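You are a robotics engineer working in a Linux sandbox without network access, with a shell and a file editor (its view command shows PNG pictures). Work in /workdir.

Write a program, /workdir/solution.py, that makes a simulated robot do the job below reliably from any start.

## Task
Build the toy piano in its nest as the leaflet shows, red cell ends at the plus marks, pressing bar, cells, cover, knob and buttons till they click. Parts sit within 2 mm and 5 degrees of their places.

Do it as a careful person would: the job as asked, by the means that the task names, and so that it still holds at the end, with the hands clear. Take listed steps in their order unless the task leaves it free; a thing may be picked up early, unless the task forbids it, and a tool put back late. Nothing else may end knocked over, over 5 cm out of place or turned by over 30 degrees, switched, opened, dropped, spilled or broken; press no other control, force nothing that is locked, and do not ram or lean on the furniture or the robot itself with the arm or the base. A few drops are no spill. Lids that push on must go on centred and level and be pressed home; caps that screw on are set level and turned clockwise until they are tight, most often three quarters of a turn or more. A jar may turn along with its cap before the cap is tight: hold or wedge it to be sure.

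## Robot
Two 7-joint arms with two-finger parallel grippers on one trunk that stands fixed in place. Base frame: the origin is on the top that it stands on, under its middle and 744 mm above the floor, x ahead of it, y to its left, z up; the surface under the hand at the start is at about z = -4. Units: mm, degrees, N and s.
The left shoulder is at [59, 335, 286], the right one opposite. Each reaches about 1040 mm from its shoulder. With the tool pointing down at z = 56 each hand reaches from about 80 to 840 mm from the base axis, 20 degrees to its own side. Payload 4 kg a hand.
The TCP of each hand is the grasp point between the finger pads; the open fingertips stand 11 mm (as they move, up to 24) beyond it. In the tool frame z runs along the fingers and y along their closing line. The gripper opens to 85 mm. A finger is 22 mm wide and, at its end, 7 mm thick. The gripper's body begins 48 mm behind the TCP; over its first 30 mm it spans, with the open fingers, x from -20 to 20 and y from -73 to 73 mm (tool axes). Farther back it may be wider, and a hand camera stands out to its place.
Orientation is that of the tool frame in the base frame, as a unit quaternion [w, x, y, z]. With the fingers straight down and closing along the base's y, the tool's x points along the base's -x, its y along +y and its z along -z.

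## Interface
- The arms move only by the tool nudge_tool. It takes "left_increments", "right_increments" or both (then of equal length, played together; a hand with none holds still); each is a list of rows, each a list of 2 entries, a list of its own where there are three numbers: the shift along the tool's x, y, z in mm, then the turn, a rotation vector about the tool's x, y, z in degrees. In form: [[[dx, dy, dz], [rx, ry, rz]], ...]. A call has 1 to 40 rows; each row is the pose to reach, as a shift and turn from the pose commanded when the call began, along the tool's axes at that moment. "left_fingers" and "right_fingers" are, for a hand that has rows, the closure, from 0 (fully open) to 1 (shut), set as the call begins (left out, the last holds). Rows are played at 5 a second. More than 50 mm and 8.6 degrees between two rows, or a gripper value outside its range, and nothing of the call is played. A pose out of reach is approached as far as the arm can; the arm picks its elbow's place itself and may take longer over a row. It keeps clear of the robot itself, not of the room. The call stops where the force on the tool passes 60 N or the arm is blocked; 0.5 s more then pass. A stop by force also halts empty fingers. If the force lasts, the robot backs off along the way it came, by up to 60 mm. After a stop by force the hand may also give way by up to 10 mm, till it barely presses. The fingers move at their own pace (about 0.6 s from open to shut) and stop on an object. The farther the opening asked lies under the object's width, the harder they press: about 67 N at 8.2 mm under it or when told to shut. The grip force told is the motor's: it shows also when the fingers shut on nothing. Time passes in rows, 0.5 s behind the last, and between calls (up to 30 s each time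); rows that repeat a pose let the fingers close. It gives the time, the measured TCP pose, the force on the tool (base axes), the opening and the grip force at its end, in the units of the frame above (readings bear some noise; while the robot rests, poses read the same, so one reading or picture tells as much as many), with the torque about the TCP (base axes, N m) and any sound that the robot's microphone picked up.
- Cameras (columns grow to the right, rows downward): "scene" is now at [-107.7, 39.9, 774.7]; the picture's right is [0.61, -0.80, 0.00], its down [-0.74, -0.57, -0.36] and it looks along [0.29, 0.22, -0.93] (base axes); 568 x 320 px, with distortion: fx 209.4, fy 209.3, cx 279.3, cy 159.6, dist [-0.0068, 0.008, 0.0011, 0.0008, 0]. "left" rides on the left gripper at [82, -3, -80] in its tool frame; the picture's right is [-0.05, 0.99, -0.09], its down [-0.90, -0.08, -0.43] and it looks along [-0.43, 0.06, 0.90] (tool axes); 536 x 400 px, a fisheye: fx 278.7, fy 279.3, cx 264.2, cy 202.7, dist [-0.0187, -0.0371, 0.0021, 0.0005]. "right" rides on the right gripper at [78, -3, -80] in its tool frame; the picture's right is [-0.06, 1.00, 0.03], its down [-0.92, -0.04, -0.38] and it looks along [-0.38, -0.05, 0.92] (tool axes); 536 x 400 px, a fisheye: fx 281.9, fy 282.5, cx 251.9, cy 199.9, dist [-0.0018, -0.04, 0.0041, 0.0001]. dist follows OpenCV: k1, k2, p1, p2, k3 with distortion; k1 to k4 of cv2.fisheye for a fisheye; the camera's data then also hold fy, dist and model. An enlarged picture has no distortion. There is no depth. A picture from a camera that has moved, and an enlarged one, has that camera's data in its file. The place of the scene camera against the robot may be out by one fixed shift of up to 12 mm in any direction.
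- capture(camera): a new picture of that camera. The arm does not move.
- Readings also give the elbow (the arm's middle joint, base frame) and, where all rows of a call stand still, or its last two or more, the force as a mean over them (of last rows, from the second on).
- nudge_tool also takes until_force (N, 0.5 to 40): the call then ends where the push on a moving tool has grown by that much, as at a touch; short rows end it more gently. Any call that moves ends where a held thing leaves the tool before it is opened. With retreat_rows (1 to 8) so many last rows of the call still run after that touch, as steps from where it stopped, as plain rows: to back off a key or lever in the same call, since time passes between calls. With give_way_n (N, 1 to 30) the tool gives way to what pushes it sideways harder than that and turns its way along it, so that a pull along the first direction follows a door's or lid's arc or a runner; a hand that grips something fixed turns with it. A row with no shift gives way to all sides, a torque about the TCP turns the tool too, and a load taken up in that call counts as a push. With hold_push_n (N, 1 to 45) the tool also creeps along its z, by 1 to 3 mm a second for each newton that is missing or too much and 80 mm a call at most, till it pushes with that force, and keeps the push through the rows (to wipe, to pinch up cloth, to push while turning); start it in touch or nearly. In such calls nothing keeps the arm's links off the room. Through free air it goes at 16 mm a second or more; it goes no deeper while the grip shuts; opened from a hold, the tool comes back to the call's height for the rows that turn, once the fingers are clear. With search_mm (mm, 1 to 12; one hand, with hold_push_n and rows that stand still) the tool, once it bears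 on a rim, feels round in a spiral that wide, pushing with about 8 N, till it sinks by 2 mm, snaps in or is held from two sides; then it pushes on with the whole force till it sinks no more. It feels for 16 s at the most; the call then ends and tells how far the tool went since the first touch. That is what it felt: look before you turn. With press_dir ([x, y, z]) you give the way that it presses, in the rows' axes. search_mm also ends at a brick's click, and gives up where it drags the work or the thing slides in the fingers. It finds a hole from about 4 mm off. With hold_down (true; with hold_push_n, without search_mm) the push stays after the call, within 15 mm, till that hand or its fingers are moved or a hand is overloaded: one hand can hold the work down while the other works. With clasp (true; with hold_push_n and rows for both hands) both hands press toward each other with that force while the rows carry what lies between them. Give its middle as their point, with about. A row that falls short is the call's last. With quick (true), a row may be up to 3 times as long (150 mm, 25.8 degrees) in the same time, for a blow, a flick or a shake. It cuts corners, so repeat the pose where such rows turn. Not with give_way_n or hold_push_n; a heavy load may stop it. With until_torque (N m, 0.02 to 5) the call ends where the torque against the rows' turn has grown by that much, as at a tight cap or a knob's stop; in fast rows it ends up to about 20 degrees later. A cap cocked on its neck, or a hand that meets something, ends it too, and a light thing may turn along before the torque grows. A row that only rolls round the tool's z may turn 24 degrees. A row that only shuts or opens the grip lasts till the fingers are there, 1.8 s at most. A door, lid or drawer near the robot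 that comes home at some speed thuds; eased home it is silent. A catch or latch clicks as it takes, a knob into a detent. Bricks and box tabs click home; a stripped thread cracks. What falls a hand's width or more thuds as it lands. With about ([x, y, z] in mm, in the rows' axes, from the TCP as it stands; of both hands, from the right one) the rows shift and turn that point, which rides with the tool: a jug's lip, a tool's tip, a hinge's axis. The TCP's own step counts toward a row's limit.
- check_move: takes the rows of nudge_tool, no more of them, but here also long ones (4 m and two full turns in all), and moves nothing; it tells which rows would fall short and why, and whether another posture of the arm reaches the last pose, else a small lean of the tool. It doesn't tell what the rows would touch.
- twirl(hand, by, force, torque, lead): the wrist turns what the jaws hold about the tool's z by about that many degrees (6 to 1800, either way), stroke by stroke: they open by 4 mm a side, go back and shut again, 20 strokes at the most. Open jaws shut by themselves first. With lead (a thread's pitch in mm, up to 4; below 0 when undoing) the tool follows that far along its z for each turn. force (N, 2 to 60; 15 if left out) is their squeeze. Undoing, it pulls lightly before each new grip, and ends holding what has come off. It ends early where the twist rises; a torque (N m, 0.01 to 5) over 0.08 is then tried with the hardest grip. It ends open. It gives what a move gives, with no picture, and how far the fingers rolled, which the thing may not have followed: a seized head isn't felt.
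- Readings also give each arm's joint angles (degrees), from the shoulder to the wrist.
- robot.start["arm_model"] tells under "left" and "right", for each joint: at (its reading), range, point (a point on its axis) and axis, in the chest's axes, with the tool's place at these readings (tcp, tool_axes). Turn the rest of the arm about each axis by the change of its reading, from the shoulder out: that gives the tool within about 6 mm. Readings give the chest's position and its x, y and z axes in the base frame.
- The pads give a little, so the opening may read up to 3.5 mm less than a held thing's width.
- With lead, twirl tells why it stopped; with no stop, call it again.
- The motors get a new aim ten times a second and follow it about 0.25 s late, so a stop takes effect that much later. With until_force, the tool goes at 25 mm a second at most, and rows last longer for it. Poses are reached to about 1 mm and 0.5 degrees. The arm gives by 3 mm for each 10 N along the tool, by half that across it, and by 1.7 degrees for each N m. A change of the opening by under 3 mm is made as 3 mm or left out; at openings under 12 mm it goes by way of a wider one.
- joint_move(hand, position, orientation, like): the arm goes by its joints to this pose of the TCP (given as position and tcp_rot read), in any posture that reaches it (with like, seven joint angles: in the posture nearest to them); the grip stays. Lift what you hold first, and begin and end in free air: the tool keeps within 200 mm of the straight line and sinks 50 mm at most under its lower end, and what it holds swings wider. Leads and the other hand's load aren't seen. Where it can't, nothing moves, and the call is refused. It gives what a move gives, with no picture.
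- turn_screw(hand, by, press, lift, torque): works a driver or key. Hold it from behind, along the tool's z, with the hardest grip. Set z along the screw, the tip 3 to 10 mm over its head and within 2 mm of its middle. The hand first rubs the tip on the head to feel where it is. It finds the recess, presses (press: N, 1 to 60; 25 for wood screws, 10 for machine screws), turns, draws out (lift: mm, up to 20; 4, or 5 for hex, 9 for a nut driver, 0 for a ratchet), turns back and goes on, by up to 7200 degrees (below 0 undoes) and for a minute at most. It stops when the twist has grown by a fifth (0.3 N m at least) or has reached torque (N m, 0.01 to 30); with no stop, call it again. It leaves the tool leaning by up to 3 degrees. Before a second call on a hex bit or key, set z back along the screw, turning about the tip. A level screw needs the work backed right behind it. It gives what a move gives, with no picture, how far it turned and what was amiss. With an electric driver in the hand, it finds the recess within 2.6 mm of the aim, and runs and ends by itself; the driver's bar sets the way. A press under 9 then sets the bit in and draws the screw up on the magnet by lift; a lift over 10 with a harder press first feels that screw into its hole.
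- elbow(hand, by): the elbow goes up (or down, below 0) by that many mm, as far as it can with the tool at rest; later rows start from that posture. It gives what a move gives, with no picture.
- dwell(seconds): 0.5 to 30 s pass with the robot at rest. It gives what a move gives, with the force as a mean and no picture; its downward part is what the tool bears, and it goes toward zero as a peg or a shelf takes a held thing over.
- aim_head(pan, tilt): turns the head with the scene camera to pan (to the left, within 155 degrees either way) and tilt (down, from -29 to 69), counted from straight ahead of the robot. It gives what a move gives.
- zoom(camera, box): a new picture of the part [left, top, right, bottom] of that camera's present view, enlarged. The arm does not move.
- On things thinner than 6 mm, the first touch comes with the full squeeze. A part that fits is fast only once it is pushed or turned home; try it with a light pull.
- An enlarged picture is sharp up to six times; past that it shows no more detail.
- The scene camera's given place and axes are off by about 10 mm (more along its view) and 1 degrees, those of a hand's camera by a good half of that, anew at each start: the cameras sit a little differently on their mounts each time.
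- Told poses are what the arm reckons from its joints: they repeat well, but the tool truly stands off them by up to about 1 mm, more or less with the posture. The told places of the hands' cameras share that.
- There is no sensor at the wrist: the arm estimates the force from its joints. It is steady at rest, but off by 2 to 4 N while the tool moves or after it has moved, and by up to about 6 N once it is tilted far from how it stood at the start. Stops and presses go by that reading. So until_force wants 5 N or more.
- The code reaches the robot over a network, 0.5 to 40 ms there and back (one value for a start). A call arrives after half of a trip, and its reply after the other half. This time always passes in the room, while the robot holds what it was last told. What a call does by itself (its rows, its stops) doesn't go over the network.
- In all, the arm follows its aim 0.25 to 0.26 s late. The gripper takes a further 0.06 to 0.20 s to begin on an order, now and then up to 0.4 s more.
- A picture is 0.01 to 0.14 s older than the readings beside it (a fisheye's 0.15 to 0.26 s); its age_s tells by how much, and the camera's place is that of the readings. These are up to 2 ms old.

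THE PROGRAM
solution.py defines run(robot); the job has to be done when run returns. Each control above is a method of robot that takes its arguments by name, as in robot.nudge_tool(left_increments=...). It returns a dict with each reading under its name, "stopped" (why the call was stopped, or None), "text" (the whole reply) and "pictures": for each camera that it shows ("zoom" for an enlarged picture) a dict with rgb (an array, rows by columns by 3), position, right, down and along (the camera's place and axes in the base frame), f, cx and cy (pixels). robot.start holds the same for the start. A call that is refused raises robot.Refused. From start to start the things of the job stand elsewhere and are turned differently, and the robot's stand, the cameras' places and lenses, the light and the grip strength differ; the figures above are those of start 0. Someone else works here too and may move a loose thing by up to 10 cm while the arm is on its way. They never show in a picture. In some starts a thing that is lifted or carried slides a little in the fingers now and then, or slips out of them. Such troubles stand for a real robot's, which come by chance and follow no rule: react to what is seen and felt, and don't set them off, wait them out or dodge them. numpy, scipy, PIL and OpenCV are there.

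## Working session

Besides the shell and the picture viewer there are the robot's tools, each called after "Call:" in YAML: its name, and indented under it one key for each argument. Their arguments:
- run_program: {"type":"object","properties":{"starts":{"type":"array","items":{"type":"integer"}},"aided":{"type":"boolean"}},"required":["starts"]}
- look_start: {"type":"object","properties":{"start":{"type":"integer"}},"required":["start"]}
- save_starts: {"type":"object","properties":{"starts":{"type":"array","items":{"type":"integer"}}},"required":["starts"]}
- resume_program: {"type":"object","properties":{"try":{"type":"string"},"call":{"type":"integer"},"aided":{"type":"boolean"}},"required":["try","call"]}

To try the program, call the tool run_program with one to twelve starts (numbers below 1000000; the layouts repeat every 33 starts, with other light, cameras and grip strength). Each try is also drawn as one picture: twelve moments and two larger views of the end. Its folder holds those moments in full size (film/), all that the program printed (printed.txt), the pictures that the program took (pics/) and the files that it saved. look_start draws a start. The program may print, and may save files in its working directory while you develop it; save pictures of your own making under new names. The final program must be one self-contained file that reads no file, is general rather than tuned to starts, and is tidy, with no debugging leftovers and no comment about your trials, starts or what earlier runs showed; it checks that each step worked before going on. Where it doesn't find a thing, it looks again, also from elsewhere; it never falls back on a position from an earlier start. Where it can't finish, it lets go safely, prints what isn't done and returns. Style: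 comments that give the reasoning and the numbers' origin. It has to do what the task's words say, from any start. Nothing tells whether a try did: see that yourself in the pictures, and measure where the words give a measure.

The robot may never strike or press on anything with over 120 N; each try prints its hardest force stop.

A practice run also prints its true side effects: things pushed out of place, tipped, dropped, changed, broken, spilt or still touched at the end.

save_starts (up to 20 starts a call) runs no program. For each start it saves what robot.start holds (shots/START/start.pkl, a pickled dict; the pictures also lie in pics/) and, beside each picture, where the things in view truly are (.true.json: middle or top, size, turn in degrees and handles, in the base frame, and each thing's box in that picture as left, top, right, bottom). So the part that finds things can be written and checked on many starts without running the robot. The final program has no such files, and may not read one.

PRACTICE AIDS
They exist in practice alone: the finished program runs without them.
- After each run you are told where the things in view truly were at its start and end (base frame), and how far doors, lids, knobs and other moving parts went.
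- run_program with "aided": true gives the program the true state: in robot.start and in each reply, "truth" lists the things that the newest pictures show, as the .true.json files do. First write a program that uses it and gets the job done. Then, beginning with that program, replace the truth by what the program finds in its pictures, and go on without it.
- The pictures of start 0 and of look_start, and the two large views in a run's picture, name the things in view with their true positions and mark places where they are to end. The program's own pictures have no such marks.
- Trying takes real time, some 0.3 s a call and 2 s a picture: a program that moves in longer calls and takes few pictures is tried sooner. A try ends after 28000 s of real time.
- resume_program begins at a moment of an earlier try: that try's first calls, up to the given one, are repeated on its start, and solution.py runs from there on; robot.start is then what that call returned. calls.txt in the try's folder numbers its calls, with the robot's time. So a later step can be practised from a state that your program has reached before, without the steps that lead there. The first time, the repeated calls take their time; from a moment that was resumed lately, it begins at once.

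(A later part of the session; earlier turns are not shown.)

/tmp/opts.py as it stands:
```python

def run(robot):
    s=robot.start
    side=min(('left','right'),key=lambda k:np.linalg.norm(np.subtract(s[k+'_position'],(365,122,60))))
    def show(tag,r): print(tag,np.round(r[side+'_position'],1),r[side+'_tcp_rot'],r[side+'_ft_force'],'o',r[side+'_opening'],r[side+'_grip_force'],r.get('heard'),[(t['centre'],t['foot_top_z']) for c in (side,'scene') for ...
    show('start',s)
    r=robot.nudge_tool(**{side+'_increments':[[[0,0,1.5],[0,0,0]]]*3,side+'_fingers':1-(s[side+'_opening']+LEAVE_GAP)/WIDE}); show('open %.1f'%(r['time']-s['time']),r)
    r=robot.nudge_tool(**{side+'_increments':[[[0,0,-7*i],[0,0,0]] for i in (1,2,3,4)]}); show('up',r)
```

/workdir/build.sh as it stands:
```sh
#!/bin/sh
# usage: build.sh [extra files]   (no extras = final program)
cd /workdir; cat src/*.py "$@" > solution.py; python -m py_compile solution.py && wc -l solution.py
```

Call:
run_program:
  starts: [346,350,355,356,357,358,359,360,361,362,363,364]

```text
start 346: the program ran to its end; ended at 1423 s after 774 calls; force stops 0; side effects: none; picture: runs/088_start346/film.png
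truly, at the start (base frame, mm): contact board middle [335.0, 426.0, 9.0], turned -85.0 degrees; dome strip middle [381.0, 431.0, 10.0], turned -79.0 degrees; red piano key middle [124.0, 644.0, 5.0], turned -62.0 degrees; orange piano key middle [190.0, 797.0, 5.0], turned 56.0 degrees; yellow piano key middle [426.0, 805.0, 1.0], turned 7.0 degrees; green piano key middle [237.0, 715.0, 5.0], turned 122.0 degrees; teal piano key middle [55.0, 808.0, 5.0], turned -89.0 degrees; blue piano key middle [175.0, 905.0, 5.0], turned -55.0 degrees; purple piano key middle [115.0, 693.0, 5.0], turned -71.0 degrees; pink piano key middle [66.0, 734.0, 5.0], turned 119.0 degrees; large speaker middle [445.0, 10.0, 5.0], turned 54.0 degrees; key bar middle [426.0, 440.0, 12.0], turned -79.0 degrees; dry cell middle [252.0, 228.0, 2.0], turned 82.0 degrees; dry cell middle [273.0, 111.0, 2.0], turned -73.0 degrees; dry cell middle [395.0, 48.0, 11.0], turned -73.0 degrees; piano cover middle [139.0, 81.0, 17.0], turned -74.0 degrees
truly, at the end (base frame, mm): contact board middle [153.0, 382.0, 8.0], turned -77.0 degrees; dome strip middle [153.0, 382.0, 13.0], turned -77.0 degrees; red piano key middle [159.0, 479.0, 24.0], turned -77.0 degrees; orange piano key middle [164.0, 453.0, 24.0], turned -78.0 degrees; yellow piano key middle [170.0, 427.0, 24.0], turned -77.0 degrees; green piano key middle [176.0, 401.0, 24.0], turned -77.0 degrees; teal piano key middle [182.0, 375.0, 24.0], turned -78.0 degrees; blue piano key middle [188.0, 349.0, 24.0], turned -78.0 degrees; purple piano key middle [194.0, 323.0, 24.0], turned -78.0 degrees; pink piano key middle [199.0, 297.0, 24.0], turned -77.0 degrees; large speaker middle [236.0, 494.0, 11.0], turned -66.0 degrees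; key bar middle [220.0, 397.0, 34.0], turned 103.0 degrees; dry cell middle [262.0, 389.0, 16.0], turned -77.0 degrees; dry cell middle [273.0, 339.0, 16.0], turned -78.0 degrees; dry cell middle [250.0, 439.0, 16.0], turned -77.0 degrees; piano cover middle [238.0, 402.0, 42.0], turned -77.0 degrees
pink key: it is not where it was thought to be
pink key: it is not where it was thought to be
pink key: it is not where it was thought to be
The piano is built.

start 350: the program ran to its end; ended at 1294 s after 744 calls; force stops 0; side effects: none; picture: runs/088_start350/film.png
truly, at the start (base frame, mm): contact board middle [536.0, 343.0, 12.0], turned 74.0 degrees; dome strip middle [581.0, 335.0, 14.0], turned -103.0 degrees; red piano key middle [478.0, 746.0, 9.0], turned 18.0 degrees; orange piano key middle [606.0, 656.0, 9.0], turned -89.0 degrees; yellow piano key middle [541.0, 554.0, 9.0], turned 59.0 degrees; green piano key middle [413.0, 633.0, 9.0], turned 115.0 degrees; teal piano key middle [564.0, 826.0, 5.0], turned -103.0 degrees; blue piano key middle [267.0, 713.0, 5.0], turned 10.0 degrees; purple piano key middle [724.0, 592.0, 5.0], turned 85.0 degrees; pink piano key middle [421.0, 576.0, 9.0], turned 78.0 degrees; large speaker middle [605.0, 31.0, 5.0], turned 39.0 degrees; key bar middle [627.0, 333.0, 16.0], turned -102.0 degrees; dry cell middle [340.0, 131.0, 6.0], turned 78.0 degrees; dry cell middle [418.0, 44.0, 16.0], turned 77.0 degrees; dry cell middle [333.0, -116.0, 5.0], turned -39.0 degrees; piano cover middle [235.0, 75.0, 23.0], turned -92.0 degrees
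truly, at the end (base frame, mm): contact board middle [342.0, 391.0, 12.0], turned 77.0 degrees; dome strip middle [342.0, 392.0, 19.0], turned 76.0 degrees; red piano key middle [394.0, 485.0, 30.0], turned -104.0 degrees; orange piano key middle [388.0, 456.0, 30.0], turned -103.0 degrees; yellow piano key middle [381.0, 428.0, 30.0], turned -104.0 degrees; green piano key middle [374.0, 399.0, 30.0], turned -104.0 degrees; teal piano key middle [368.0, 371.0, 30.0], turned -104.0 degrees; blue piano key middle [361.0, 342.0, 30.0], turned -103.0 degrees; purple piano key middle [354.0, 314.0, 30.0], turned -104.0 degrees; pink piano key middle [347.0, 285.0, 30.0], turned -104.0 degrees; large speaker middle [478.0, 462.0, 16.0], turned -123.0 degrees; key bar middle [415.0, 374.0, 41.0], turned -103.0 degrees; dry cell middle [440.0, 291.0, 21.0], turned -104.0 degrees; dry cell middle [466.0, 401.0, 21.0], turned -103.0 degrees; dry cell middle [453.0, 346.0, 21.0], turned -104.0 degrees; piano cover middle [436.0, 369.0, 50.0], turned -103.0 degrees
key bar: joint_move was refused: it found no way there; nothing moved
key bar: it does not click
The piano is built.

start 355: the program ran to its end; ended at 1289 s after 723 calls; force stops 0; side effects: none; picture: runs/088_start355/film.png
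truly, at the start (base frame, mm): contact board middle [386.0, 377.0, 8.0], turned -71.0 degrees; dome strip middle [437.0, 388.0, 9.0], turned -82.0 degrees; red piano key middle [15.0, 494.0, 0.0], turned 149.0 degrees; orange piano key middle [204.0, 652.0, 4.0], turned 78.0 degrees; yellow piano key middle [233.0, 781.0, 4.0], turned 109.0 degrees; green piano key middle [354.0, 767.0, 4.0], turned -161.0 degrees; teal piano key middle [360.0, 661.0, 4.0], turned -102.0 degrees; blue piano key middle [339.0, 605.0, 4.0], turned 76.0 degrees; purple piano key middle [483.0, 712.0, 0.0], turned -140.0 degrees; pink piano key middle [239.0, 722.0, 4.0], turned 72.0 degrees; large speaker middle [543.0, 112.0, -1.0], turned 82.0 degrees; key bar middle [491.0, 388.0, 11.0], turned 98.0 degrees; dry cell middle [375.0, 175.0, 10.0], turned -89.0 degrees; dry cell middle [415.0, 85.0, 6.0], turned 103.0 degrees; dry cell middle [367.0, -95.0, 0.0], turned -88.0 degrees; piano cover middle [235.0, 44.0, 16.0], turned -73.0 degrees
truly, at the end (base frame, mm): contact board middle [202.0, 370.0, 7.0], turned -80.0 degrees; dome strip middle [202.0, 370.0, 12.0], turned -80.0 degrees; red piano key middle [214.0, 471.0, 24.0], turned -81.0 degrees; orange piano key middle [218.0, 443.0, 24.0], turned -81.0 degrees; yellow piano key middle [223.0, 416.0, 24.0], turned -81.0 degrees; green piano key middle [227.0, 388.0, 24.0], turned -81.0 degrees; teal piano key middle [232.0, 361.0, 24.0], turned -81.0 degrees; blue piano key middle [236.0, 333.0, 24.0], turned -81.0 degrees; purple piano key middle [241.0, 305.0, 24.0], turned -81.0 degrees; pink piano key middle [245.0, 277.0, 24.0], turned -81.0 degrees; large speaker middle [296.0, 482.0, 10.0], turned 133.0 degrees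; key bar middle [273.0, 381.0, 34.0], turned -81.0 degrees; dry cell middle [316.0, 370.0, 15.0], turned -81.0 degrees; dry cell middle [308.0, 424.0, 15.0], turned -80.0 degrees; dry cell middle [325.0, 317.0, 15.0], turned -80.0 degrees; piano cover middle [293.0, 385.0, 43.0], turned -81.0 degrees
red key: the right hand has no free way
cell 1: it slipped out of the fingers
The piano is built.

start 356: the program ran to its end; ended at 1100 s after 654 calls; force stops 0; side effects: none; picture: runs/088_start356/film.png
truly, at the start (base frame, mm): contact board middle [476.0, 310.0, 4.0], turned 90.0 degrees; dome strip middle [527.0, 300.0, 6.0], turned -97.0 degrees; red piano key middle [614.0, 589.0, -2.0], turned 179.0 degrees; orange piano key middle [286.0, 704.0, 1.0], turned -121.0 degrees; yellow piano key middle [405.0, 700.0, 1.0], turned -75.0 degrees; green piano key middle [204.0, 616.0, 1.0], turned -91.0 degrees; teal piano key middle [318.0, 548.0, 1.0], turned -108.0 degrees; blue piano key middle [240.0, 674.0, 1.0], turned 70.0 degrees; purple piano key middle [289.0, 789.0, 1.0], turned -95.0 degrees; pink piano key middle [340.0, 631.0, 1.0], turned 105.0 degrees; large speaker middle [589.0, -97.0, -3.0], turned 15.0 degrees; key bar middle [564.0, 299.0, 8.0], turned 79.0 degrees; dry cell middle [355.0, 109.0, -2.0], turned 44.0 degrees; dry cell middle [350.0, 24.0, -2.0], turned 56.0 degrees; dry cell middle [408.0, -48.0, 4.0], turned 177.0 degrees; piano cover middle [175.0, 40.0, 14.0], turned -97.0 degrees
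truly, at the end (base frame, mm): contact board middle [286.0, 328.0, 4.0], turned 83.0 degrees; dome strip middle [286.0, 327.0, 10.0], turned -97.0 degrees; red piano key middle [325.0, 421.0, 21.0], turned -97.0 degrees; orange piano key middle [322.0, 394.0, 21.0], turned -96.0 degrees; yellow piano key middle [319.0, 366.0, 21.0], turned -97.0 degrees; green piano key middle [315.0, 338.0, 21.0], turned -97.0 degrees; teal piano key middle [312.0, 310.0, 21.0], turned -97.0 degrees; blue piano key middle [309.0, 283.0, 21.0], turned -97.0 degrees; purple piano key middle [306.0, 255.0, 21.0], turned -97.0 degrees; pink piano key middle [303.0, 227.0, 21.0], turned -97.0 degrees; large speaker middle [407.0, 410.0, 8.0], turned 53.0 degrees; key bar middle [358.0, 319.0, 31.0], turned 84.0 degrees; dry cell middle [403.0, 350.0, 13.0], turned -97.0 degrees; dry cell middle [390.0, 243.0, 13.0], turned -97.0 degrees; dry cell middle [396.0, 296.0, 13.0], turned -97.0 degrees; piano cover middle [378.0, 317.0, 40.0], turned -97.0 degrees
The piano is built.

start 357: the program ran to its end; ended at 1960 s after 937 calls; force stops 0; side effects: none; picture: runs/088_start357/film.png
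truly, at the start (base frame, mm): contact board middle [469.0, 302.0, 8.0], turned 80.0 degrees; dome strip middle [523.0, 295.0, 9.0], turned -98.0 degrees; red piano key middle [326.0, 553.0, 4.0], turned -87.0 degrees; orange piano key middle [440.0, 650.0, 4.0], turned -125.0 degrees; yellow piano key middle [447.0, 591.0, 4.0], turned -111.0 degrees; green piano key middle [199.0, 420.0, 0.0], turned 150.0 degrees; teal piano key middle [193.0, 572.0, 0.0], turned -16.0 degrees; blue piano key middle [457.0, 829.0, 0.0], turned 84.0 degrees; purple piano key middle [594.0, 679.0, 0.0], turned -24.0 degrees; pink piano key middle [463.0, 520.0, 4.0], turned -93.0 degrees; large speaker middle [606.0, 17.0, -1.0], turned -108.0 degrees; key bar middle [564.0, 293.0, 11.0], turned 80.0 degrees; dry cell middle [357.0, 122.0, 0.0], turned 39.0 degrees; dry cell middle [364.0, -28.0, 6.0], turned -61.0 degrees; dry cell middle [399.0, -146.0, 4.0], turned 61.0 degrees; piano cover middle [196.0, 20.0, 15.0], turned 113.0 degrees
truly, at the end (base frame, mm): contact board middle [300.0, 332.0, 6.0], turned 82.0 degrees; dome strip middle [300.0, 332.0, 12.0], turned -98.0 degrees; red piano key middle [339.0, 420.0, 22.0], turned -98.0 degrees; orange piano key middle [336.0, 394.0, 22.0], turned -98.0 degrees; yellow piano key middle [331.0, 368.0, 22.0], turned -98.0 degrees; green piano key middle [328.0, 342.0, 22.0], turned -98.0 degrees; teal piano key middle [324.0, 316.0, 22.0], turned -98.0 degrees; blue piano key middle [320.0, 290.0, 22.0], turned -99.0 degrees; purple piano key middle [317.0, 263.0, 22.0], turned -98.0 degrees; pink piano key middle [313.0, 237.0, 22.0], turned -98.0 degrees; large speaker middle [417.0, 408.0, 10.0], turned 49.0 degrees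; key bar middle [367.0, 323.0, 32.0], turned -98.0 degrees; dry cell middle [411.0, 351.0, 14.0], turned -98.0 degrees; dry cell middle [403.0, 300.0, 14.0], turned -98.0 degrees; dry cell middle [396.0, 250.0, 14.0], turned -98.0 degrees; piano cover middle [386.0, 320.0, 40.0], turned -98.0 degrees
pink button: the fingers closed to 7.2 mm with 0 N on a part 16.9 mm wide
pink button: the fingers met something beside it
pink button: the fingers closed to 7.6 mm with 1 N on a part 16.9 mm wide
pink button: no hand can get at it
pink button: no hand can get at it
pink button: it is not where it was thought to be
pink button: no hand can get at it
pink button: it does not lie as it was seen
pink button: no hand can get at it
pink button: the fingers met something beside it
pink button: no hand can get at it
pink button: the fingers met something beside it
pink button: no hand can get at it
pink button: the fingers met something beside it
pink button: the fingers met something beside it
pink button: the fingers met something beside it
Stopped, as the pink button could not be fitted. Not fitted: pink button, yellow button, green button.

start 358: the program ran to its end; ended at 1119 s after 666 calls; force stops 0; side effects: none; picture: runs/088_start358/film.png
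truly, at the start (base frame, mm): contact board middle [446.0, -112.0, 11.0], turned -80.0 degrees; dome strip middle [492.0, -102.0, 12.0], turned -74.0 degrees; red piano key middle [246.0, 327.0, 4.0], turned 92.0 degrees; orange piano key middle [242.0, 91.0, 8.0], turned 102.0 degrees; yellow piano key middle [367.0, 144.0, 8.0], turned -93.0 degrees; green piano key middle [346.0, 234.0, 8.0], turned -51.0 degrees; teal piano key middle [373.0, 71.0, 8.0], turned 106.0 degrees; blue piano key middle [237.0, 44.0, 8.0], turned 105.0 degrees; purple piano key middle [210.0, 142.0, 8.0], turned 84.0 degrees; pink piano key middle [511.0, 189.0, 4.0], turned -100.0 degrees; large speaker middle [605.0, -439.0, 9.0], turned -104.0 degrees; key bar middle [527.0, -88.0, 14.0], turned 105.0 degrees; dry cell middle [487.0, -356.0, 10.0], turned -21.0 degrees; dry cell middle [482.0, -470.0, 14.0], turned -76.0 degrees; dry cell middle [418.0, -603.0, 4.0], turned 50.0 degrees; piano cover middle [284.0, -491.0, 21.0], turned -156.0 degrees
truly, at the end (base frame, mm): contact board middle [265.0, -178.0, 11.0], turned 104.0 degrees; dome strip middle [265.0, -178.0, 17.0], turned -76.0 degrees; red piano key middle [267.0, -73.0, 28.0], turned -76.0 degrees; orange piano key middle [274.0, -101.0, 28.0], turned -76.0 degrees; yellow piano key middle [281.0, -129.0, 28.0], turned -75.0 degrees; green piano key middle [289.0, -157.0, 28.0], turned -76.0 degrees; teal piano key middle [296.0, -185.0, 28.0], turned -76.0 degrees; blue piano key middle [303.0, -212.0, 28.0], turned -76.0 degrees; purple piano key middle [310.0, -240.0, 28.0], turned -76.0 degrees; pink piano key middle [317.0, -268.0, 28.0], turned -75.0 degrees; large speaker middle [350.0, -55.0,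 14.0], turned -105.0 degrees; key bar middle [336.0, -159.0, 38.0], turned -76.0 degrees; dry cell middle [381.0, -167.0, 20.0], turned -76.0 degrees; dry cell middle [395.0, -220.0, 20.0], turned -76.0 degrees; dry cell middle [368.0, -113.0, 20.0], turned -75.0 degrees; piano cover middle [356.0, -154.0, 48.0], turned -76.0 degrees
yellow key: it does not lie as it was seen
The piano is built.

start 359: the program ran to its end; ended at 1413 s after 767 calls; force stops 0; side effects: none; picture: runs/088_start359/film.png
truly, at the start (base frame, mm): contact board middle [347.0, 436.0, 10.0], turned 96.0 degrees; dome strip middle [398.0, 450.0, 11.0], turned -79.0 degrees; red piano key middle [124.0, 646.0, 7.0], turned -63.0 degrees; orange piano key middle [-61.0, 610.0, 3.0], turned -158.0 degrees; yellow piano key middle [412.0, 766.0, 3.0], turned -33.0 degrees; green piano key middle [-27.0, 491.0, 3.0], turned 68.0 degrees; teal piano key middle [274.0, 701.0, 7.0], turned -105.0 degrees; blue piano key middle [117.0, 742.0, 7.0], turned 174.0 degrees; purple piano key middle [279.0, 772.0, 7.0], turned -87.0 degrees; pink piano key middle [243.0, 836.0, 7.0], turned 61.0 degrees; large speaker middle [600.0, 30.0, 2.0], turned 68.0 degrees; key bar middle [446.0, 449.0, 13.0], turned 111.0 degrees; dry cell middle [402.0, 209.0, 8.0], turned 149.0 degrees; dry cell middle [271.0, 78.0, 3.0], turned -58.0 degrees; dry cell middle [365.0, -63.0, 3.0], turned -144.0 degrees; piano cover middle [182.0, 88.0, 18.0], turned -75.0 degrees
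truly, at the end (base frame, mm): contact board middle [164.0, 404.0, 9.0], turned 101.0 degrees; dome strip middle [164.0, 405.0, 14.0], turned -79.0 degrees; red piano key middle [172.0, 499.0, 25.0], turned -79.0 degrees; yellow piano key middle [182.0, 448.0, 25.0], turned -79.0 degrees; green piano key middle [187.0, 422.0, 25.0], turned -79.0 degrees; teal piano key middle [192.0, 396.0, 25.0], turned -79.0 degrees; blue piano key middle [197.0, 371.0, 25.0], turned -79.0 degrees; purple piano key middle [202.0, 346.0, 25.0], turned -79.0 degrees; pink piano key middle [207.0, 320.0, 25.0], turned -79.0 degrees; large speaker middle [248.0, 513.0, 12.0], turned -56.0 degrees; key bar middle [230.0, 417.0, 34.0], turned 101.0 degrees; dry cell middle [261.0, 458.0, 17.0], turned -79.0 degrees; dry cell middle [271.0, 408.0, 17.0], turned -79.0 degrees; dry cell middle [281.0, 359.0, 17.0], turned -79.0 degrees; piano cover middle [248.0, 421.0, 42.0], turned -79.0 degrees; volume knob middle [273.0, 336.0, 49.0], turned -171.0 degrees
green key: it is not where it was thought to be
blue key: it does not lie as it was seen
The piano is built.

start 360: the program ran to its end; ended at 1209 s after 694 calls; force stops 0; side effects: none; picture: runs/088_start360/film.png
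truly, at the start (base frame, mm): contact board middle [470.0, 140.0, 11.0], turned 76.0 degrees; dome strip middle [519.0, 137.0, 12.0], turned -97.0 degrees; red piano key middle [341.0, 510.0, 7.0], turned 21.0 degrees; orange piano key middle [370.0, 349.0, 7.0], turned 98.0 degrees; yellow piano key middle [506.0, 360.0, 7.0], turned 101.0 degrees; green piano key middle [457.0, 431.0, 7.0], turned 149.0 degrees; teal piano key middle [544.0, 671.0, 3.0], turned -64.0 degrees; blue piano key middle [734.0, 372.0, 3.0], turned -114.0 degrees; purple piano key middle [372.0, 434.0, 7.0], turned -83.0 degrees; pink piano key middle [202.0, 350.0, 3.0], turned -179.0 degrees; large speaker middle [583.0, -174.0, 3.0], turned -117.0 degrees; key bar middle [575.0, 121.0, 14.0], turned 87.0 degrees; dry cell middle [436.0, -26.0, 3.0], turned 60.0 degrees; dry cell middle [389.0, -176.0, 13.0], turned 99.0 degrees; dry cell middle [358.0, -297.0, 3.0], turned 102.0 degrees; piano cover middle [196.0, -132.0, 19.0], turned -76.0 degrees
truly, at the end (base frame, mm): contact board middle [290.0, 172.0, 10.0], turned 83.0 degrees; dome strip middle [290.0, 172.0, 15.0], turned -97.0 degrees; red piano key middle [328.0, 260.0, 26.0], turned -98.0 degrees; orange piano key middle [324.0, 234.0, 26.0], turned -98.0 degrees; yellow piano key middle [322.0, 207.0, 26.0], turned -97.0 degrees; green piano key middle [318.0, 181.0, 26.0], turned -98.0 degrees; teal piano key middle [314.0, 155.0, 26.0], turned -98.0 degrees; blue piano key middle [311.0, 129.0, 26.0], turned -98.0 degrees; purple piano key middle [308.0, 102.0, 26.0], turned -97.0 degrees; pink piano key middle [304.0, 76.0, 26.0], turned -98.0 degrees; large speaker middle [407.0, 248.0, 13.0], turned 101.0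 degrees; key bar middle [358.0, 162.0, 35.0], turned -98.0 degrees; dry cell middle [401.0, 191.0, 18.0], turned -98.0 degrees; piano cover middle [377.0, 160.0, 44.0], turned -97.0 degrees; volume knob middle [373.0, 70.0, 51.0], turned 60.0 degrees; red tune button middle [351.0, 202.0, 51.0], turned -126.0 degrees
The piano is built.

start 361: the program ran to its end; ended at 2318 s after 976 calls; force stops 0; side effects: none; picture: runs/088_start361/film.png
truly, at the start (base frame, mm): contact board middle [464.0, 333.0, 13.0], turned 88.0 degrees; dome strip middle [508.0, 329.0, 14.0], turned -94.0 degrees; red piano key middle [54.0, 505.0, 6.0], turned 10.0 degrees; orange piano key middle [344.0, 619.0, 10.0], turned -83.0 degrees; yellow piano key middle [364.0, 828.0, 6.0], turned 74.0 degrees; green piano key middle [620.0, 703.0, 6.0], turned -34.0 degrees; teal piano key middle [314.0, 688.0, 10.0], turned 85.0 degrees; blue piano key middle [489.0, 730.0, 10.0], turned -168.0 degrees; purple piano key middle [632.0, 575.0, 6.0], turned 95.0 degrees; pink piano key middle [414.0, 574.0, 10.0], turned 82.0 degrees; large speaker middle [642.0, -96.0, 5.0], turned 98.0 degrees; key bar middle [569.0, 310.0, 11.0], turned 82.0 degrees; dry cell middle [378.0, 107.0, 11.0], turned -14.0 degrees; dry cell middle [382.0, 22.0, 15.0], turned -94.0 degrees; dry cell middle [351.0, -139.0, 6.0], turned 96.0 degrees; piano cover middle [223.0, 59.0, 22.0], turned 71.0 degrees
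truly, at the end (base frame, mm): contact board middle [268.0, 347.0, 12.0], turned 86.0 degrees; dome strip middle [268.0, 347.0, 18.0], turned -95.0 degrees; red piano key middle [303.0, 439.0, 29.0], turned -94.0 degrees; orange piano key middle [301.0, 413.0, 29.0], turned -95.0 degrees; yellow piano key middle [298.0, 385.0, 29.0], turned -95.0 degrees; green piano key middle [296.0, 358.0, 29.0], turned -94.0 degrees; teal piano key middle [294.0, 331.0, 29.0], turned -95.0 degrees; blue piano key middle [292.0, 304.0, 29.0], turned -94.0 degrees; purple piano key middle [290.0, 277.0, 29.0], turned -94.0 degrees; pink piano key middle [288.0, 250.0, 29.0], turned -95.0 degrees; large speaker middle [642.0, -96.0, 5.0], turned 98.0 degrees; key bar middle [575.0, 283.0, 3.0], turned 85.0 degrees; dry cell middle [378.0, 107.0, 11.0], turned -14.0 degrees; dry cell middle [382.0, 22.0, 15.0], turned -94.0 degrees; dry cell middle [351.0, -139.0, 6.0], turned 96.0 degrees; piano cover middle [223.0, 59.0, 22.0], turned 71.0 degrees
key bar: it is not where it was thought to be
key bar: it is not where it was thought to be
key bar: it is not where it was thought to be
key bar: the hands do not get hold of its ends
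key bar: it is not where it was thought to be
key bar: the hands do not get hold of its ends
key bar: the hands do not get hold of its ends
key bar: the fingers met something beside it
key bar: the hands do not get hold of its ends
key bar: it is not where it was thought to be
key bar: it is not where it was thought to be
key bar: it is not where it was thought to be
key bar: it is not where it was thought to be
key bar: it is not where it was thought to be
key bar: the hands do not get hold of its ends
key bar: the hands do not get hold of its ends
Stopped, as the key bar could not be fitted. Not fitted: key bar, speaker, cell 1, cell 2, cell 3, cover, purple knob, red button, yellow button, green button.

start 362: the program ran to its end; ended at 1185 s after 680 calls; force stops 0; side effects: none; picture: runs/088_start362/film.png
truly, at the start (base frame, mm): contact board middle [440.0, 413.0, 11.0], turned 86.0 degrees; dome strip middle [488.0, 414.0, 12.0], turned -92.0 degrees; red piano key middle [455.0, 736.0, 8.0], turned 102.0 degrees; orange piano key middle [296.0, 673.0, 8.0], turned -117.0 degrees; yellow piano key middle [111.0, 676.0, 4.0], turned -21.0 degrees; green piano key middle [621.0, 687.0, 4.0], turned -66.0 degrees; teal piano key middle [302.0, 761.0, 8.0], turned -125.0 degrees; blue piano key middle [443.0, 653.0, 8.0], turned 87.0 degrees; purple piano key middle [445.0, 926.0, 4.0], turned -79.0 degrees; pink piano key middle [360.0, 806.0, 8.0], turned 70.0 degrees; large speaker middle [537.0, 98.0, 3.0], turned -31.0 degrees; key bar middle [542.0, 401.0, 14.0], turned 90.0 degrees; dry cell middle [389.0, 159.0, 10.0], turned -92.0 degrees; dry cell middle [355.0, 81.0, 14.0], turned -92.0 degrees; dry cell middle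 [352.0, -54.0, 10.0], turned 108.0 degrees; piano cover middle [142.0, 136.0, 21.0], turned -88.0 degrees
truly, at the end (base frame, mm): contact board middle [244.0, 420.0, 11.0], turned -91.0 degrees; dome strip middle [244.0, 420.0, 17.0], turned 88.0 degrees; red piano key middle [275.0, 520.0, 28.0], turned -92.0 degrees; orange piano key middle [274.0, 492.0, 28.0], turned -92.0 degrees; yellow piano key middle [273.0, 463.0, 28.0], turned -92.0 degrees; green piano key middle [272.0, 434.0, 28.0], turned -91.0 degrees; teal piano key middle [272.0, 406.0, 28.0], turned -91.0 degrees; blue piano key middle [271.0, 377.0, 28.0], turned -91.0 degrees; purple piano key middle [270.0, 348.0, 28.0], turned -92.0 degrees; pink piano key middle [270.0, 320.0, 28.0], turned -92.0 degrees; large speaker middle [359.0, 515.0, 14.0], turned 12.0 degrees; key bar middle [317.0, 419.0, 38.0], turned 89.0 degrees; dry cell middle [360.0, 454.0, 20.0], turned -91.0 degrees; dry cell middle [359.0, 399.0, 19.0], turned -91.0 degrees; dry cell middle [357.0, 344.0, 19.0], turned -91.0 degrees; piano cover middle [338.0, 418.0, 47.0], turned -91.0 degrees
The piano is built.

start 363: the program ran to its end; ended at 1527 s after 796 calls; force stops 0; side effects: none; picture: runs/088_start363/film.png
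truly, at the start (base frame, mm): contact board middle [411.0, 283.0, 10.0], turned -85.0 degrees; dome strip middle [462.0, 286.0, 11.0], turned -83.0 degrees; red piano key middle [267.0, 573.0, 7.0], turned 45.0 degrees; orange piano key middle [419.0, 451.0, 3.0], turned -76.0 degrees; yellow piano key middle [467.0, 601.0, 3.0], turned -117.0 degrees; green piano key middle [315.0, 653.0, 7.0], turned 74.0 degrees; teal piano key middle [305.0, 613.0, 7.0], turned 66.0 degrees; blue piano key middle [135.0, 551.0, 7.0], turned -141.0 degrees; purple piano key middle [199.0, 712.0, 7.0], turned 73.0 degrees; pink piano key middle [164.0, 669.0, 7.0], turned 80.0 degrees; large speaker middle [388.0, -220.0, 2.0], turned 126.0 degrees; key bar middle [504.0, 278.0, 13.0], turned 99.0 degrees; dry cell middle [415.0, 114.0, 9.0], turned -84.0 degrees; dry cell middle [384.0, -27.0, 13.0], turned -82.0 degrees; dry cell middle [453.0, -148.0, 9.0], turned -25.0 degrees; piano cover middle [168.0, -31.0, 20.0], turned -73.0 degrees
truly, at the end (base frame, mm): contact board middle [220.0, 259.0, 10.0], turned 96.0 degrees; dome strip middle [220.0, 259.0, 16.0], turned -83.0 degrees; red piano key middle [237.0, 362.0, 27.0], turned -83.0 degrees; orange piano key middle [240.0, 333.0, 27.0], turned -84.0 degrees; yellow piano key middle [244.0, 305.0, 27.0], turned -83.0 degrees; green piano key middle [247.0, 276.0, 27.0], turned -83.0 degrees; teal piano key middle [250.0, 248.0, 27.0], turned -83.0 degrees; blue piano key middle [253.0, 219.0, 27.0], turned -83.0 degrees; purple piano key middle [257.0, 191.0, 27.0], turned -83.0 degrees; pink piano key middle [260.0, 162.0, 27.0], turned -83.0 degrees; large speaker middle [322.0, 370.0, 14.0], turned 118.0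 degrees; key bar middle [293.0, 267.0, 38.0], turned -84.0 degrees; dry cell middle [337.0, 253.0, 18.0], turned -83.0 degrees; dry cell middle [344.0, 198.0, 19.0], turned -84.0 degrees; dry cell middle [331.0, 308.0, 19.0], turned -84.0 degrees; piano cover middle [314.0, 269.0, 47.0], turned -83.0 degrees
pink key: it slipped out of the fingers
green button: it slipped out of the fingers
The piano is built.

start 364: the program ran to its end; ended at 1297 s after 714 calls; force stops 0; side effects: none; picture: runs/088_start364/film.png
truly, at the start (base frame, mm): contact board middle [422.0, -24.0, 12.0], turned 100.0 degrees; dome strip middle [473.0, -27.0, 13.0], turned -89.0 degrees; red piano key middle [406.0, 323.0, 8.0], turned 139.0 degrees; orange piano key middle [101.0, 180.0, 4.0], turned 12.0 degrees; yellow piano key middle [263.0, 263.0, 8.0], turned 158.0 degrees; green piano key middle [364.0, 172.0, 8.0], turned -51.0 degrees; teal piano key middle [541.0, 241.0, 4.0], turned 147.0 degrees; blue piano key middle [333.0, 457.0, 4.0], turned 56.0 degrees; purple piano key middle [126.0, 7.0, 4.0], turned 170.0 degrees; pink piano key middle [320.0, 250.0, 8.0], turned 1.0 degrees; large speaker middle [573.0, -325.0, 3.0], turned 49.0 degrees; key bar middle [521.0, -46.0, 15.0], turned 85.0 degrees; dry cell middle [384.0, -216.0, 4.0], turned 159.0 degrees; dry cell middle [423.0, -379.0, 10.0], turned 176.0 degrees; dry cell middle [357.0, -517.0, 4.0], turned 125.0 degrees; piano cover middle [248.0, -384.0, 20.0], turned -86.0 degrees
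truly, at the end (base frame, mm): contact board middle [241.0, -56.0, 11.0], turned -89.0 degrees; dome strip middle [241.0, -56.0, 16.0], turned 91.0 degrees; red piano key middle [266.0, 42.0, 28.0], turned -89.0 degrees; orange piano key middle [267.0, 15.0, 28.0], turned -89.0 degrees; yellow piano key middle [268.0, -13.0, 28.0], turned -89.0 degrees; green piano key middle [268.0, -42.0, 28.0], turned -89.0 degrees; teal piano key middle [268.0, -69.0, 28.0], turned -89.0 degrees; blue piano key middle [269.0, -98.0, 28.0], turned -89.0 degrees; purple piano key middle [269.0, -126.0, 28.0], turned -89.0 degrees; pink piano key middle [269.0, -153.0, 28.0], turned -89.0 degrees; large speaker middle [349.0, 42.0, 14.0], turned -160.0 degrees; key bar middle [312.0, -55.0, 38.0], turned -89.0 degrees; dry cell middle [354.0, -126.0, 19.0], turned -89.0 degrees; dry cell middle [353.0, -18.0, 19.0], turned -89.0 degrees; dry cell middle [353.0, -72.0, 19.0], turned -89.0 degrees; piano cover middle [332.0, -54.0, 47.0], turned -89.0 degrees
red key: it does not lie as it was seen
cell 2: it slipped out of the fingers
The piano is built.
```

```bash
cd /workdir; cat dev/p.py | head -40; cat dev/b.sh; ls runs/088_start357 | head; ls runs/088_start357/pics | grep png | wc -l; ls runs/088_start361/pics | grep png | wc -l; tail -3 runs/088_start357/calls.txt | cut -c1-250
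```

```text
# p.py cols size run:index ...   montage of a run's own zoom pictures (index into sorted list, or cNNN = first at/after call)
import sys,glob,cv2,numpy as np
cols,size=int(sys.argv[1]),int(sys.argv[2]); ims=[]
for a in sys.argv[3:]:
    if ':' in a: r,a=a.split(':')
    fs=sorted(glob.glob('runs/%s/pics/*_zoom.png'%r),key=lambda f:int(f.split('/')[-1].split('_')[0]))
    f=fs[int(a)] if a[0]!='c' else [f for f in fs if int(f.split('/')[-1].split('_')[0])>=int(a[1:])][0]
    im=cv2.resize(cv2.imread(f),(size,size),interpolation=cv2.INTER_AREA)
    cv2.putText(im,r[-3:]+' '+f.split('/')[-1][:-9],(3,16),0,0.6,(0,255,255),2); ims.append(im)
while len(ims)%cols: ims.append(ims[0]*0)
cv2.imwrite('v/a.png',np.vstack([np.hstack(ims[i:i+cols]) for i in range(0,len(ims),cols)]))
#!/bin/sh
# b.sh 'python settings' [run ck]   dev build
cd /workdir; printf '\n%s\n' "$1" > /tmp/opts.py
[ -n "$2" ] && python -c "
import base64,zlib;print('CK=',base64.b64encode(zlib.compress(open('runs/$2/ck$3.pkl','rb').read())))" >> /tmp/opts.py
./build.sh /tmp/opts.py dev/hooks.py
calls.txt
film
film.png
pics
printed.txt
solution.py
287
288
935 1951.7 s nudge_tool
936 1958.6 s joint_move
937 1960.1 s nudge_tool
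```

View /workdir/runs/088_start357/film.png

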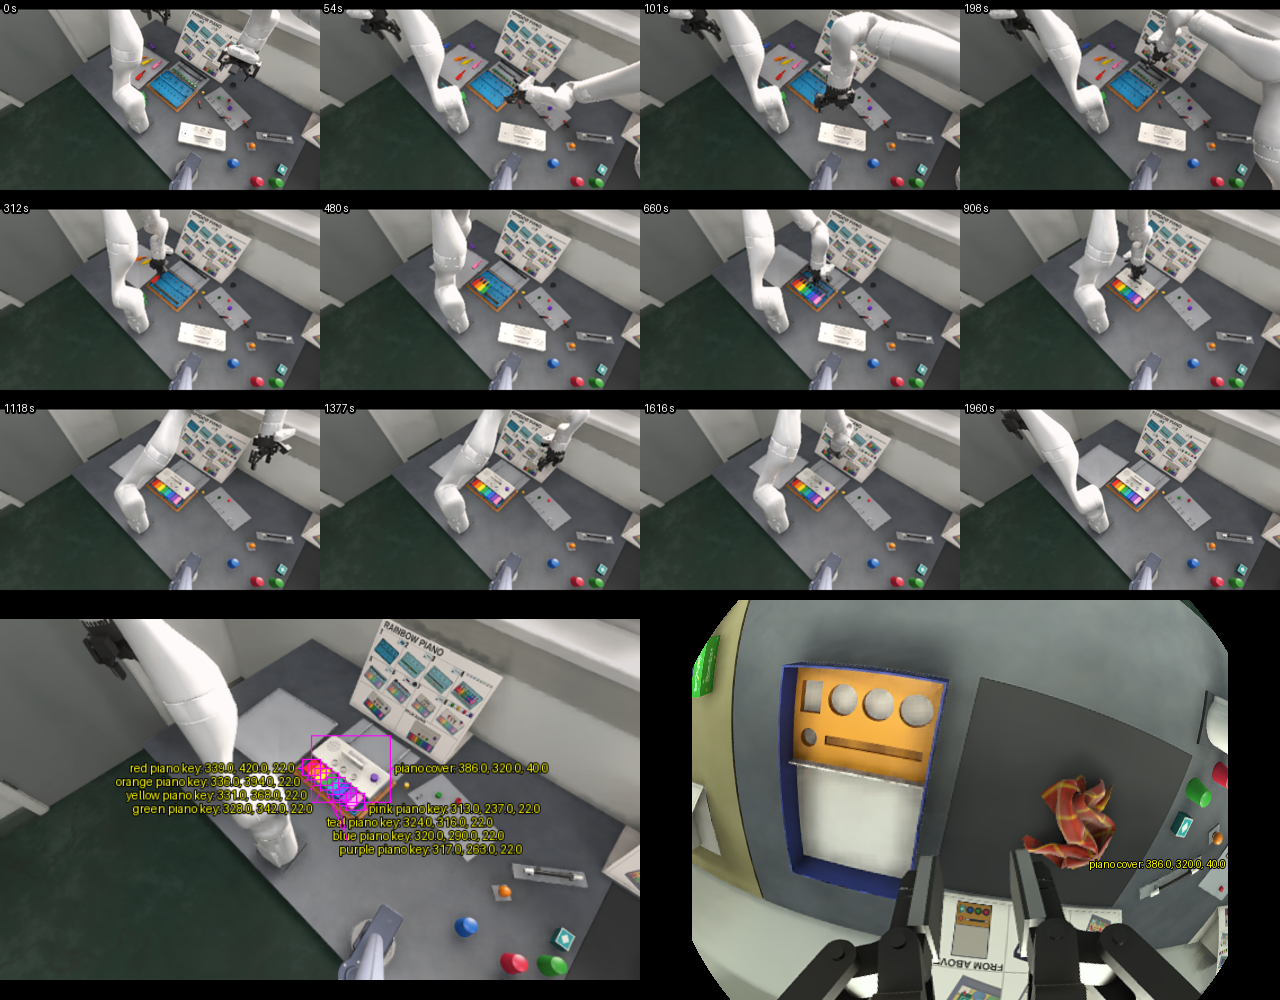

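View /workdir/runs/088_start361/film.png

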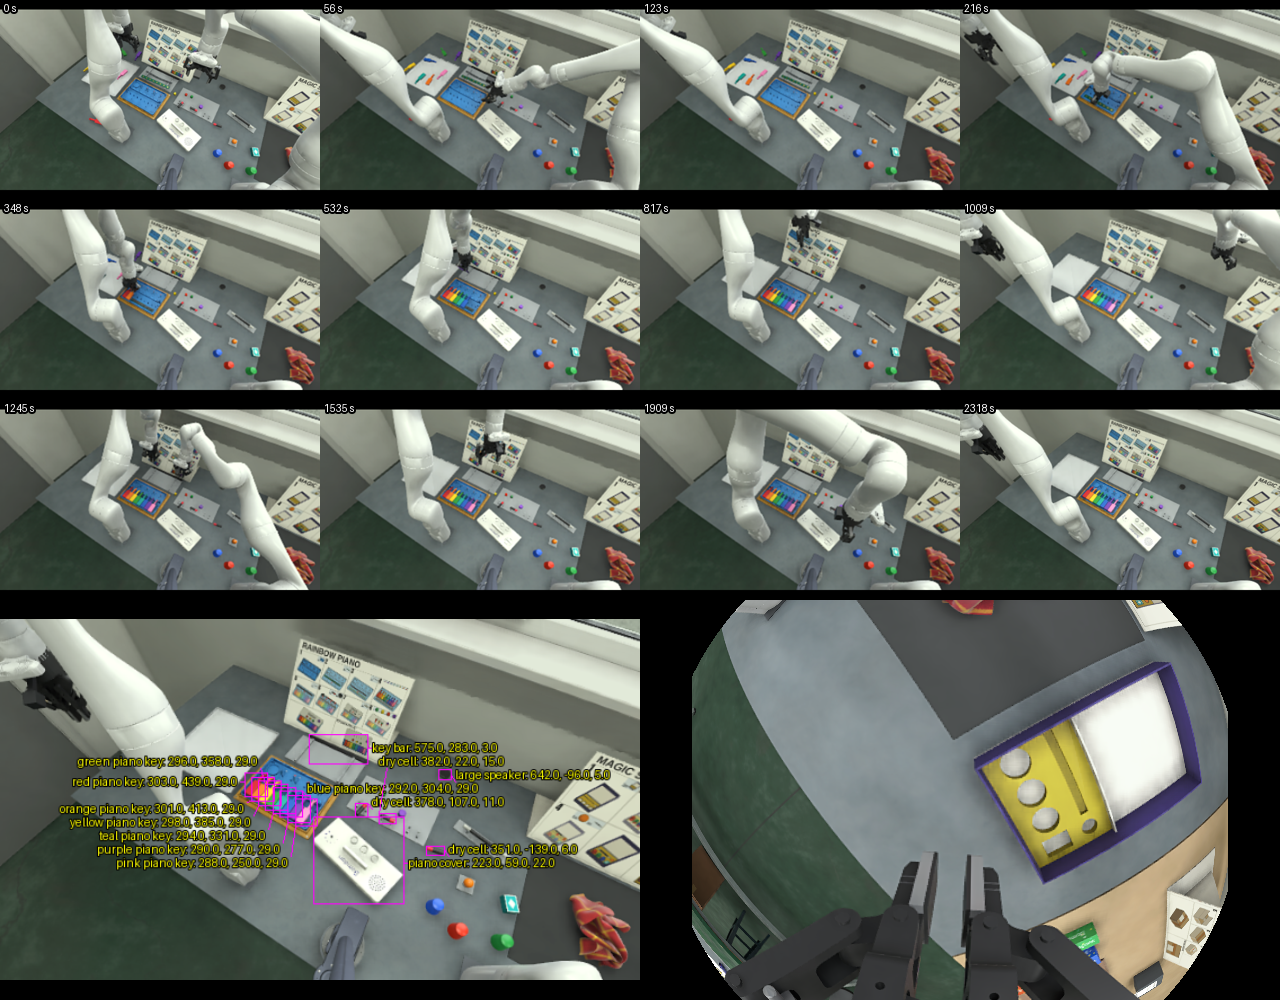

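```bash
cd /workdir; cat runs/088_start357/printed.txt | head -3; ls runs/088_start357/pics | grep zoom.png | sed 's/_zoom.png//' | sort -n | tail -95 | tr '\n' ' '; echo; awk '$2>900 && $2<1100 {printf "%s:%s:%s ", $1,$2,substr($4,1,5)}' runs/088_start357/calls.txt
```

```text
pink button: the fingers closed to 7.2 mm with 0 N on a part 16.9 mm wide
pink button: the fingers met something beside it
pink button: the fingers closed to 7.6 mm with 1 N on a part 16.9 mm wide
636 638 640 643 645 648 650 656 661 664 666 668 670 675 678 680 683 691 699 707 709 715 722 732 734 742 751 753 755 760 773 778 781 783 785 787 789 794 796 797 799 801 803 806 808 810 813 818 820 823 828 830 833 838 843 848 850 854 856 858 860 862 864 869 871 875 881 886 888 892 894 896 899 905 911 913 915 919 921 929 938 940 942 948 950 952 955 963 968 970 973 979 981 983 993 
519:900.5:nudge 520:902.3:nudge 521:904.0:nudge 522:905.8:nudge 523:907.1:nudge 524:911.4:nudge 525:911.4:zoom 526:914.9:nudge 527:917.4:nudge 528:917.5:zoom 529:919.1:nudge 530:921.0:nudge 531:922.3:nudge 532:925.5:nudge 533:928.6:nudge 534:929.8:nudge 535:929.8:zoom 536:929.9:zoom 537:932.0:nudge 538:932.0:zoom 539:932.0:zoom 540:933.5:nudge 541:935.8:nudge 542:937.6:nudge 543:939.3:nudge 544:941.0:nudge 545:942.8:nudge 546:944.7:nudge 547:946.0:nudge 548:949.1:nudge 549:949.1:zoom 550:954.0:nudge 551:954.0:zoom 552:958.0:nudge 553:958.0:zoom 554:961.3:nudge 555:964.1:nudge 556:964.1:zoom 557:967.2:nudge 558:967.2:zoom 559:972.5:nudge 560:976.7:nudge 561:980.5:nudge 562:980.6:zoom 563:983.9:nudge 564:984.0:zoom 565:988.2:nudge 566:988.2:zoom 567:991.2:nudge 568:991.2:zoom 569:995.1:nudge 570:997.3:elbow 571:998.4:nudge 572:998.4:zoom 573:1001.5:nudge 574:1001.6:zoom 575:1006.9:nudge 576:1011.6:nudge 577:1012.8:elbow 578:1013.9:nudge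 579:1018.1:nudge 580:1018.1:zoom 581:1020.9:nudge 582:1020.9:zoom 583:1024.3:nudge 584:1024.3:zoom 585:1027.2:nudge 586:1027.3:zoom 587:1031.3:nudge 588:1031.3:zoom 589:1035.7:nudge 590:1039.4:nudge 591:1039.4:zoom 592:1042.7:nudge 593:1042.7:zoom 594:1046.8:nudge 595:1050.3:nudge 596:1050.4:zoom 597:1055.1:nudge 598:1055.1:zoom 599:1060.4:nudge 600:1061.8:elbow 601:1062.9:nudge 602:1067.6:nudge 603:1067.7:zoom 604:1073.0:nudge 605:1077.9:nudge 606:1080.0:elbow 607:1081.1:nudge 608:1081.1:zoom 609:1085.0:nudge 610:1088.1:nudge 611:1088.2:zoom 612:1093.0:nudge 613:1093.1:zoom 614:1097.4:nudge 615:1097.4:zoom 
```

```bash
cd /workdir; n=$(awk '$1<=540 && $4=="zoom"' runs/088_start357/calls.txt | wc -l); echo $n; python3 dev/p.py 8 190 088_start357:$n $(seq $((n+1)) $((n+47)))
```

```text
176
```

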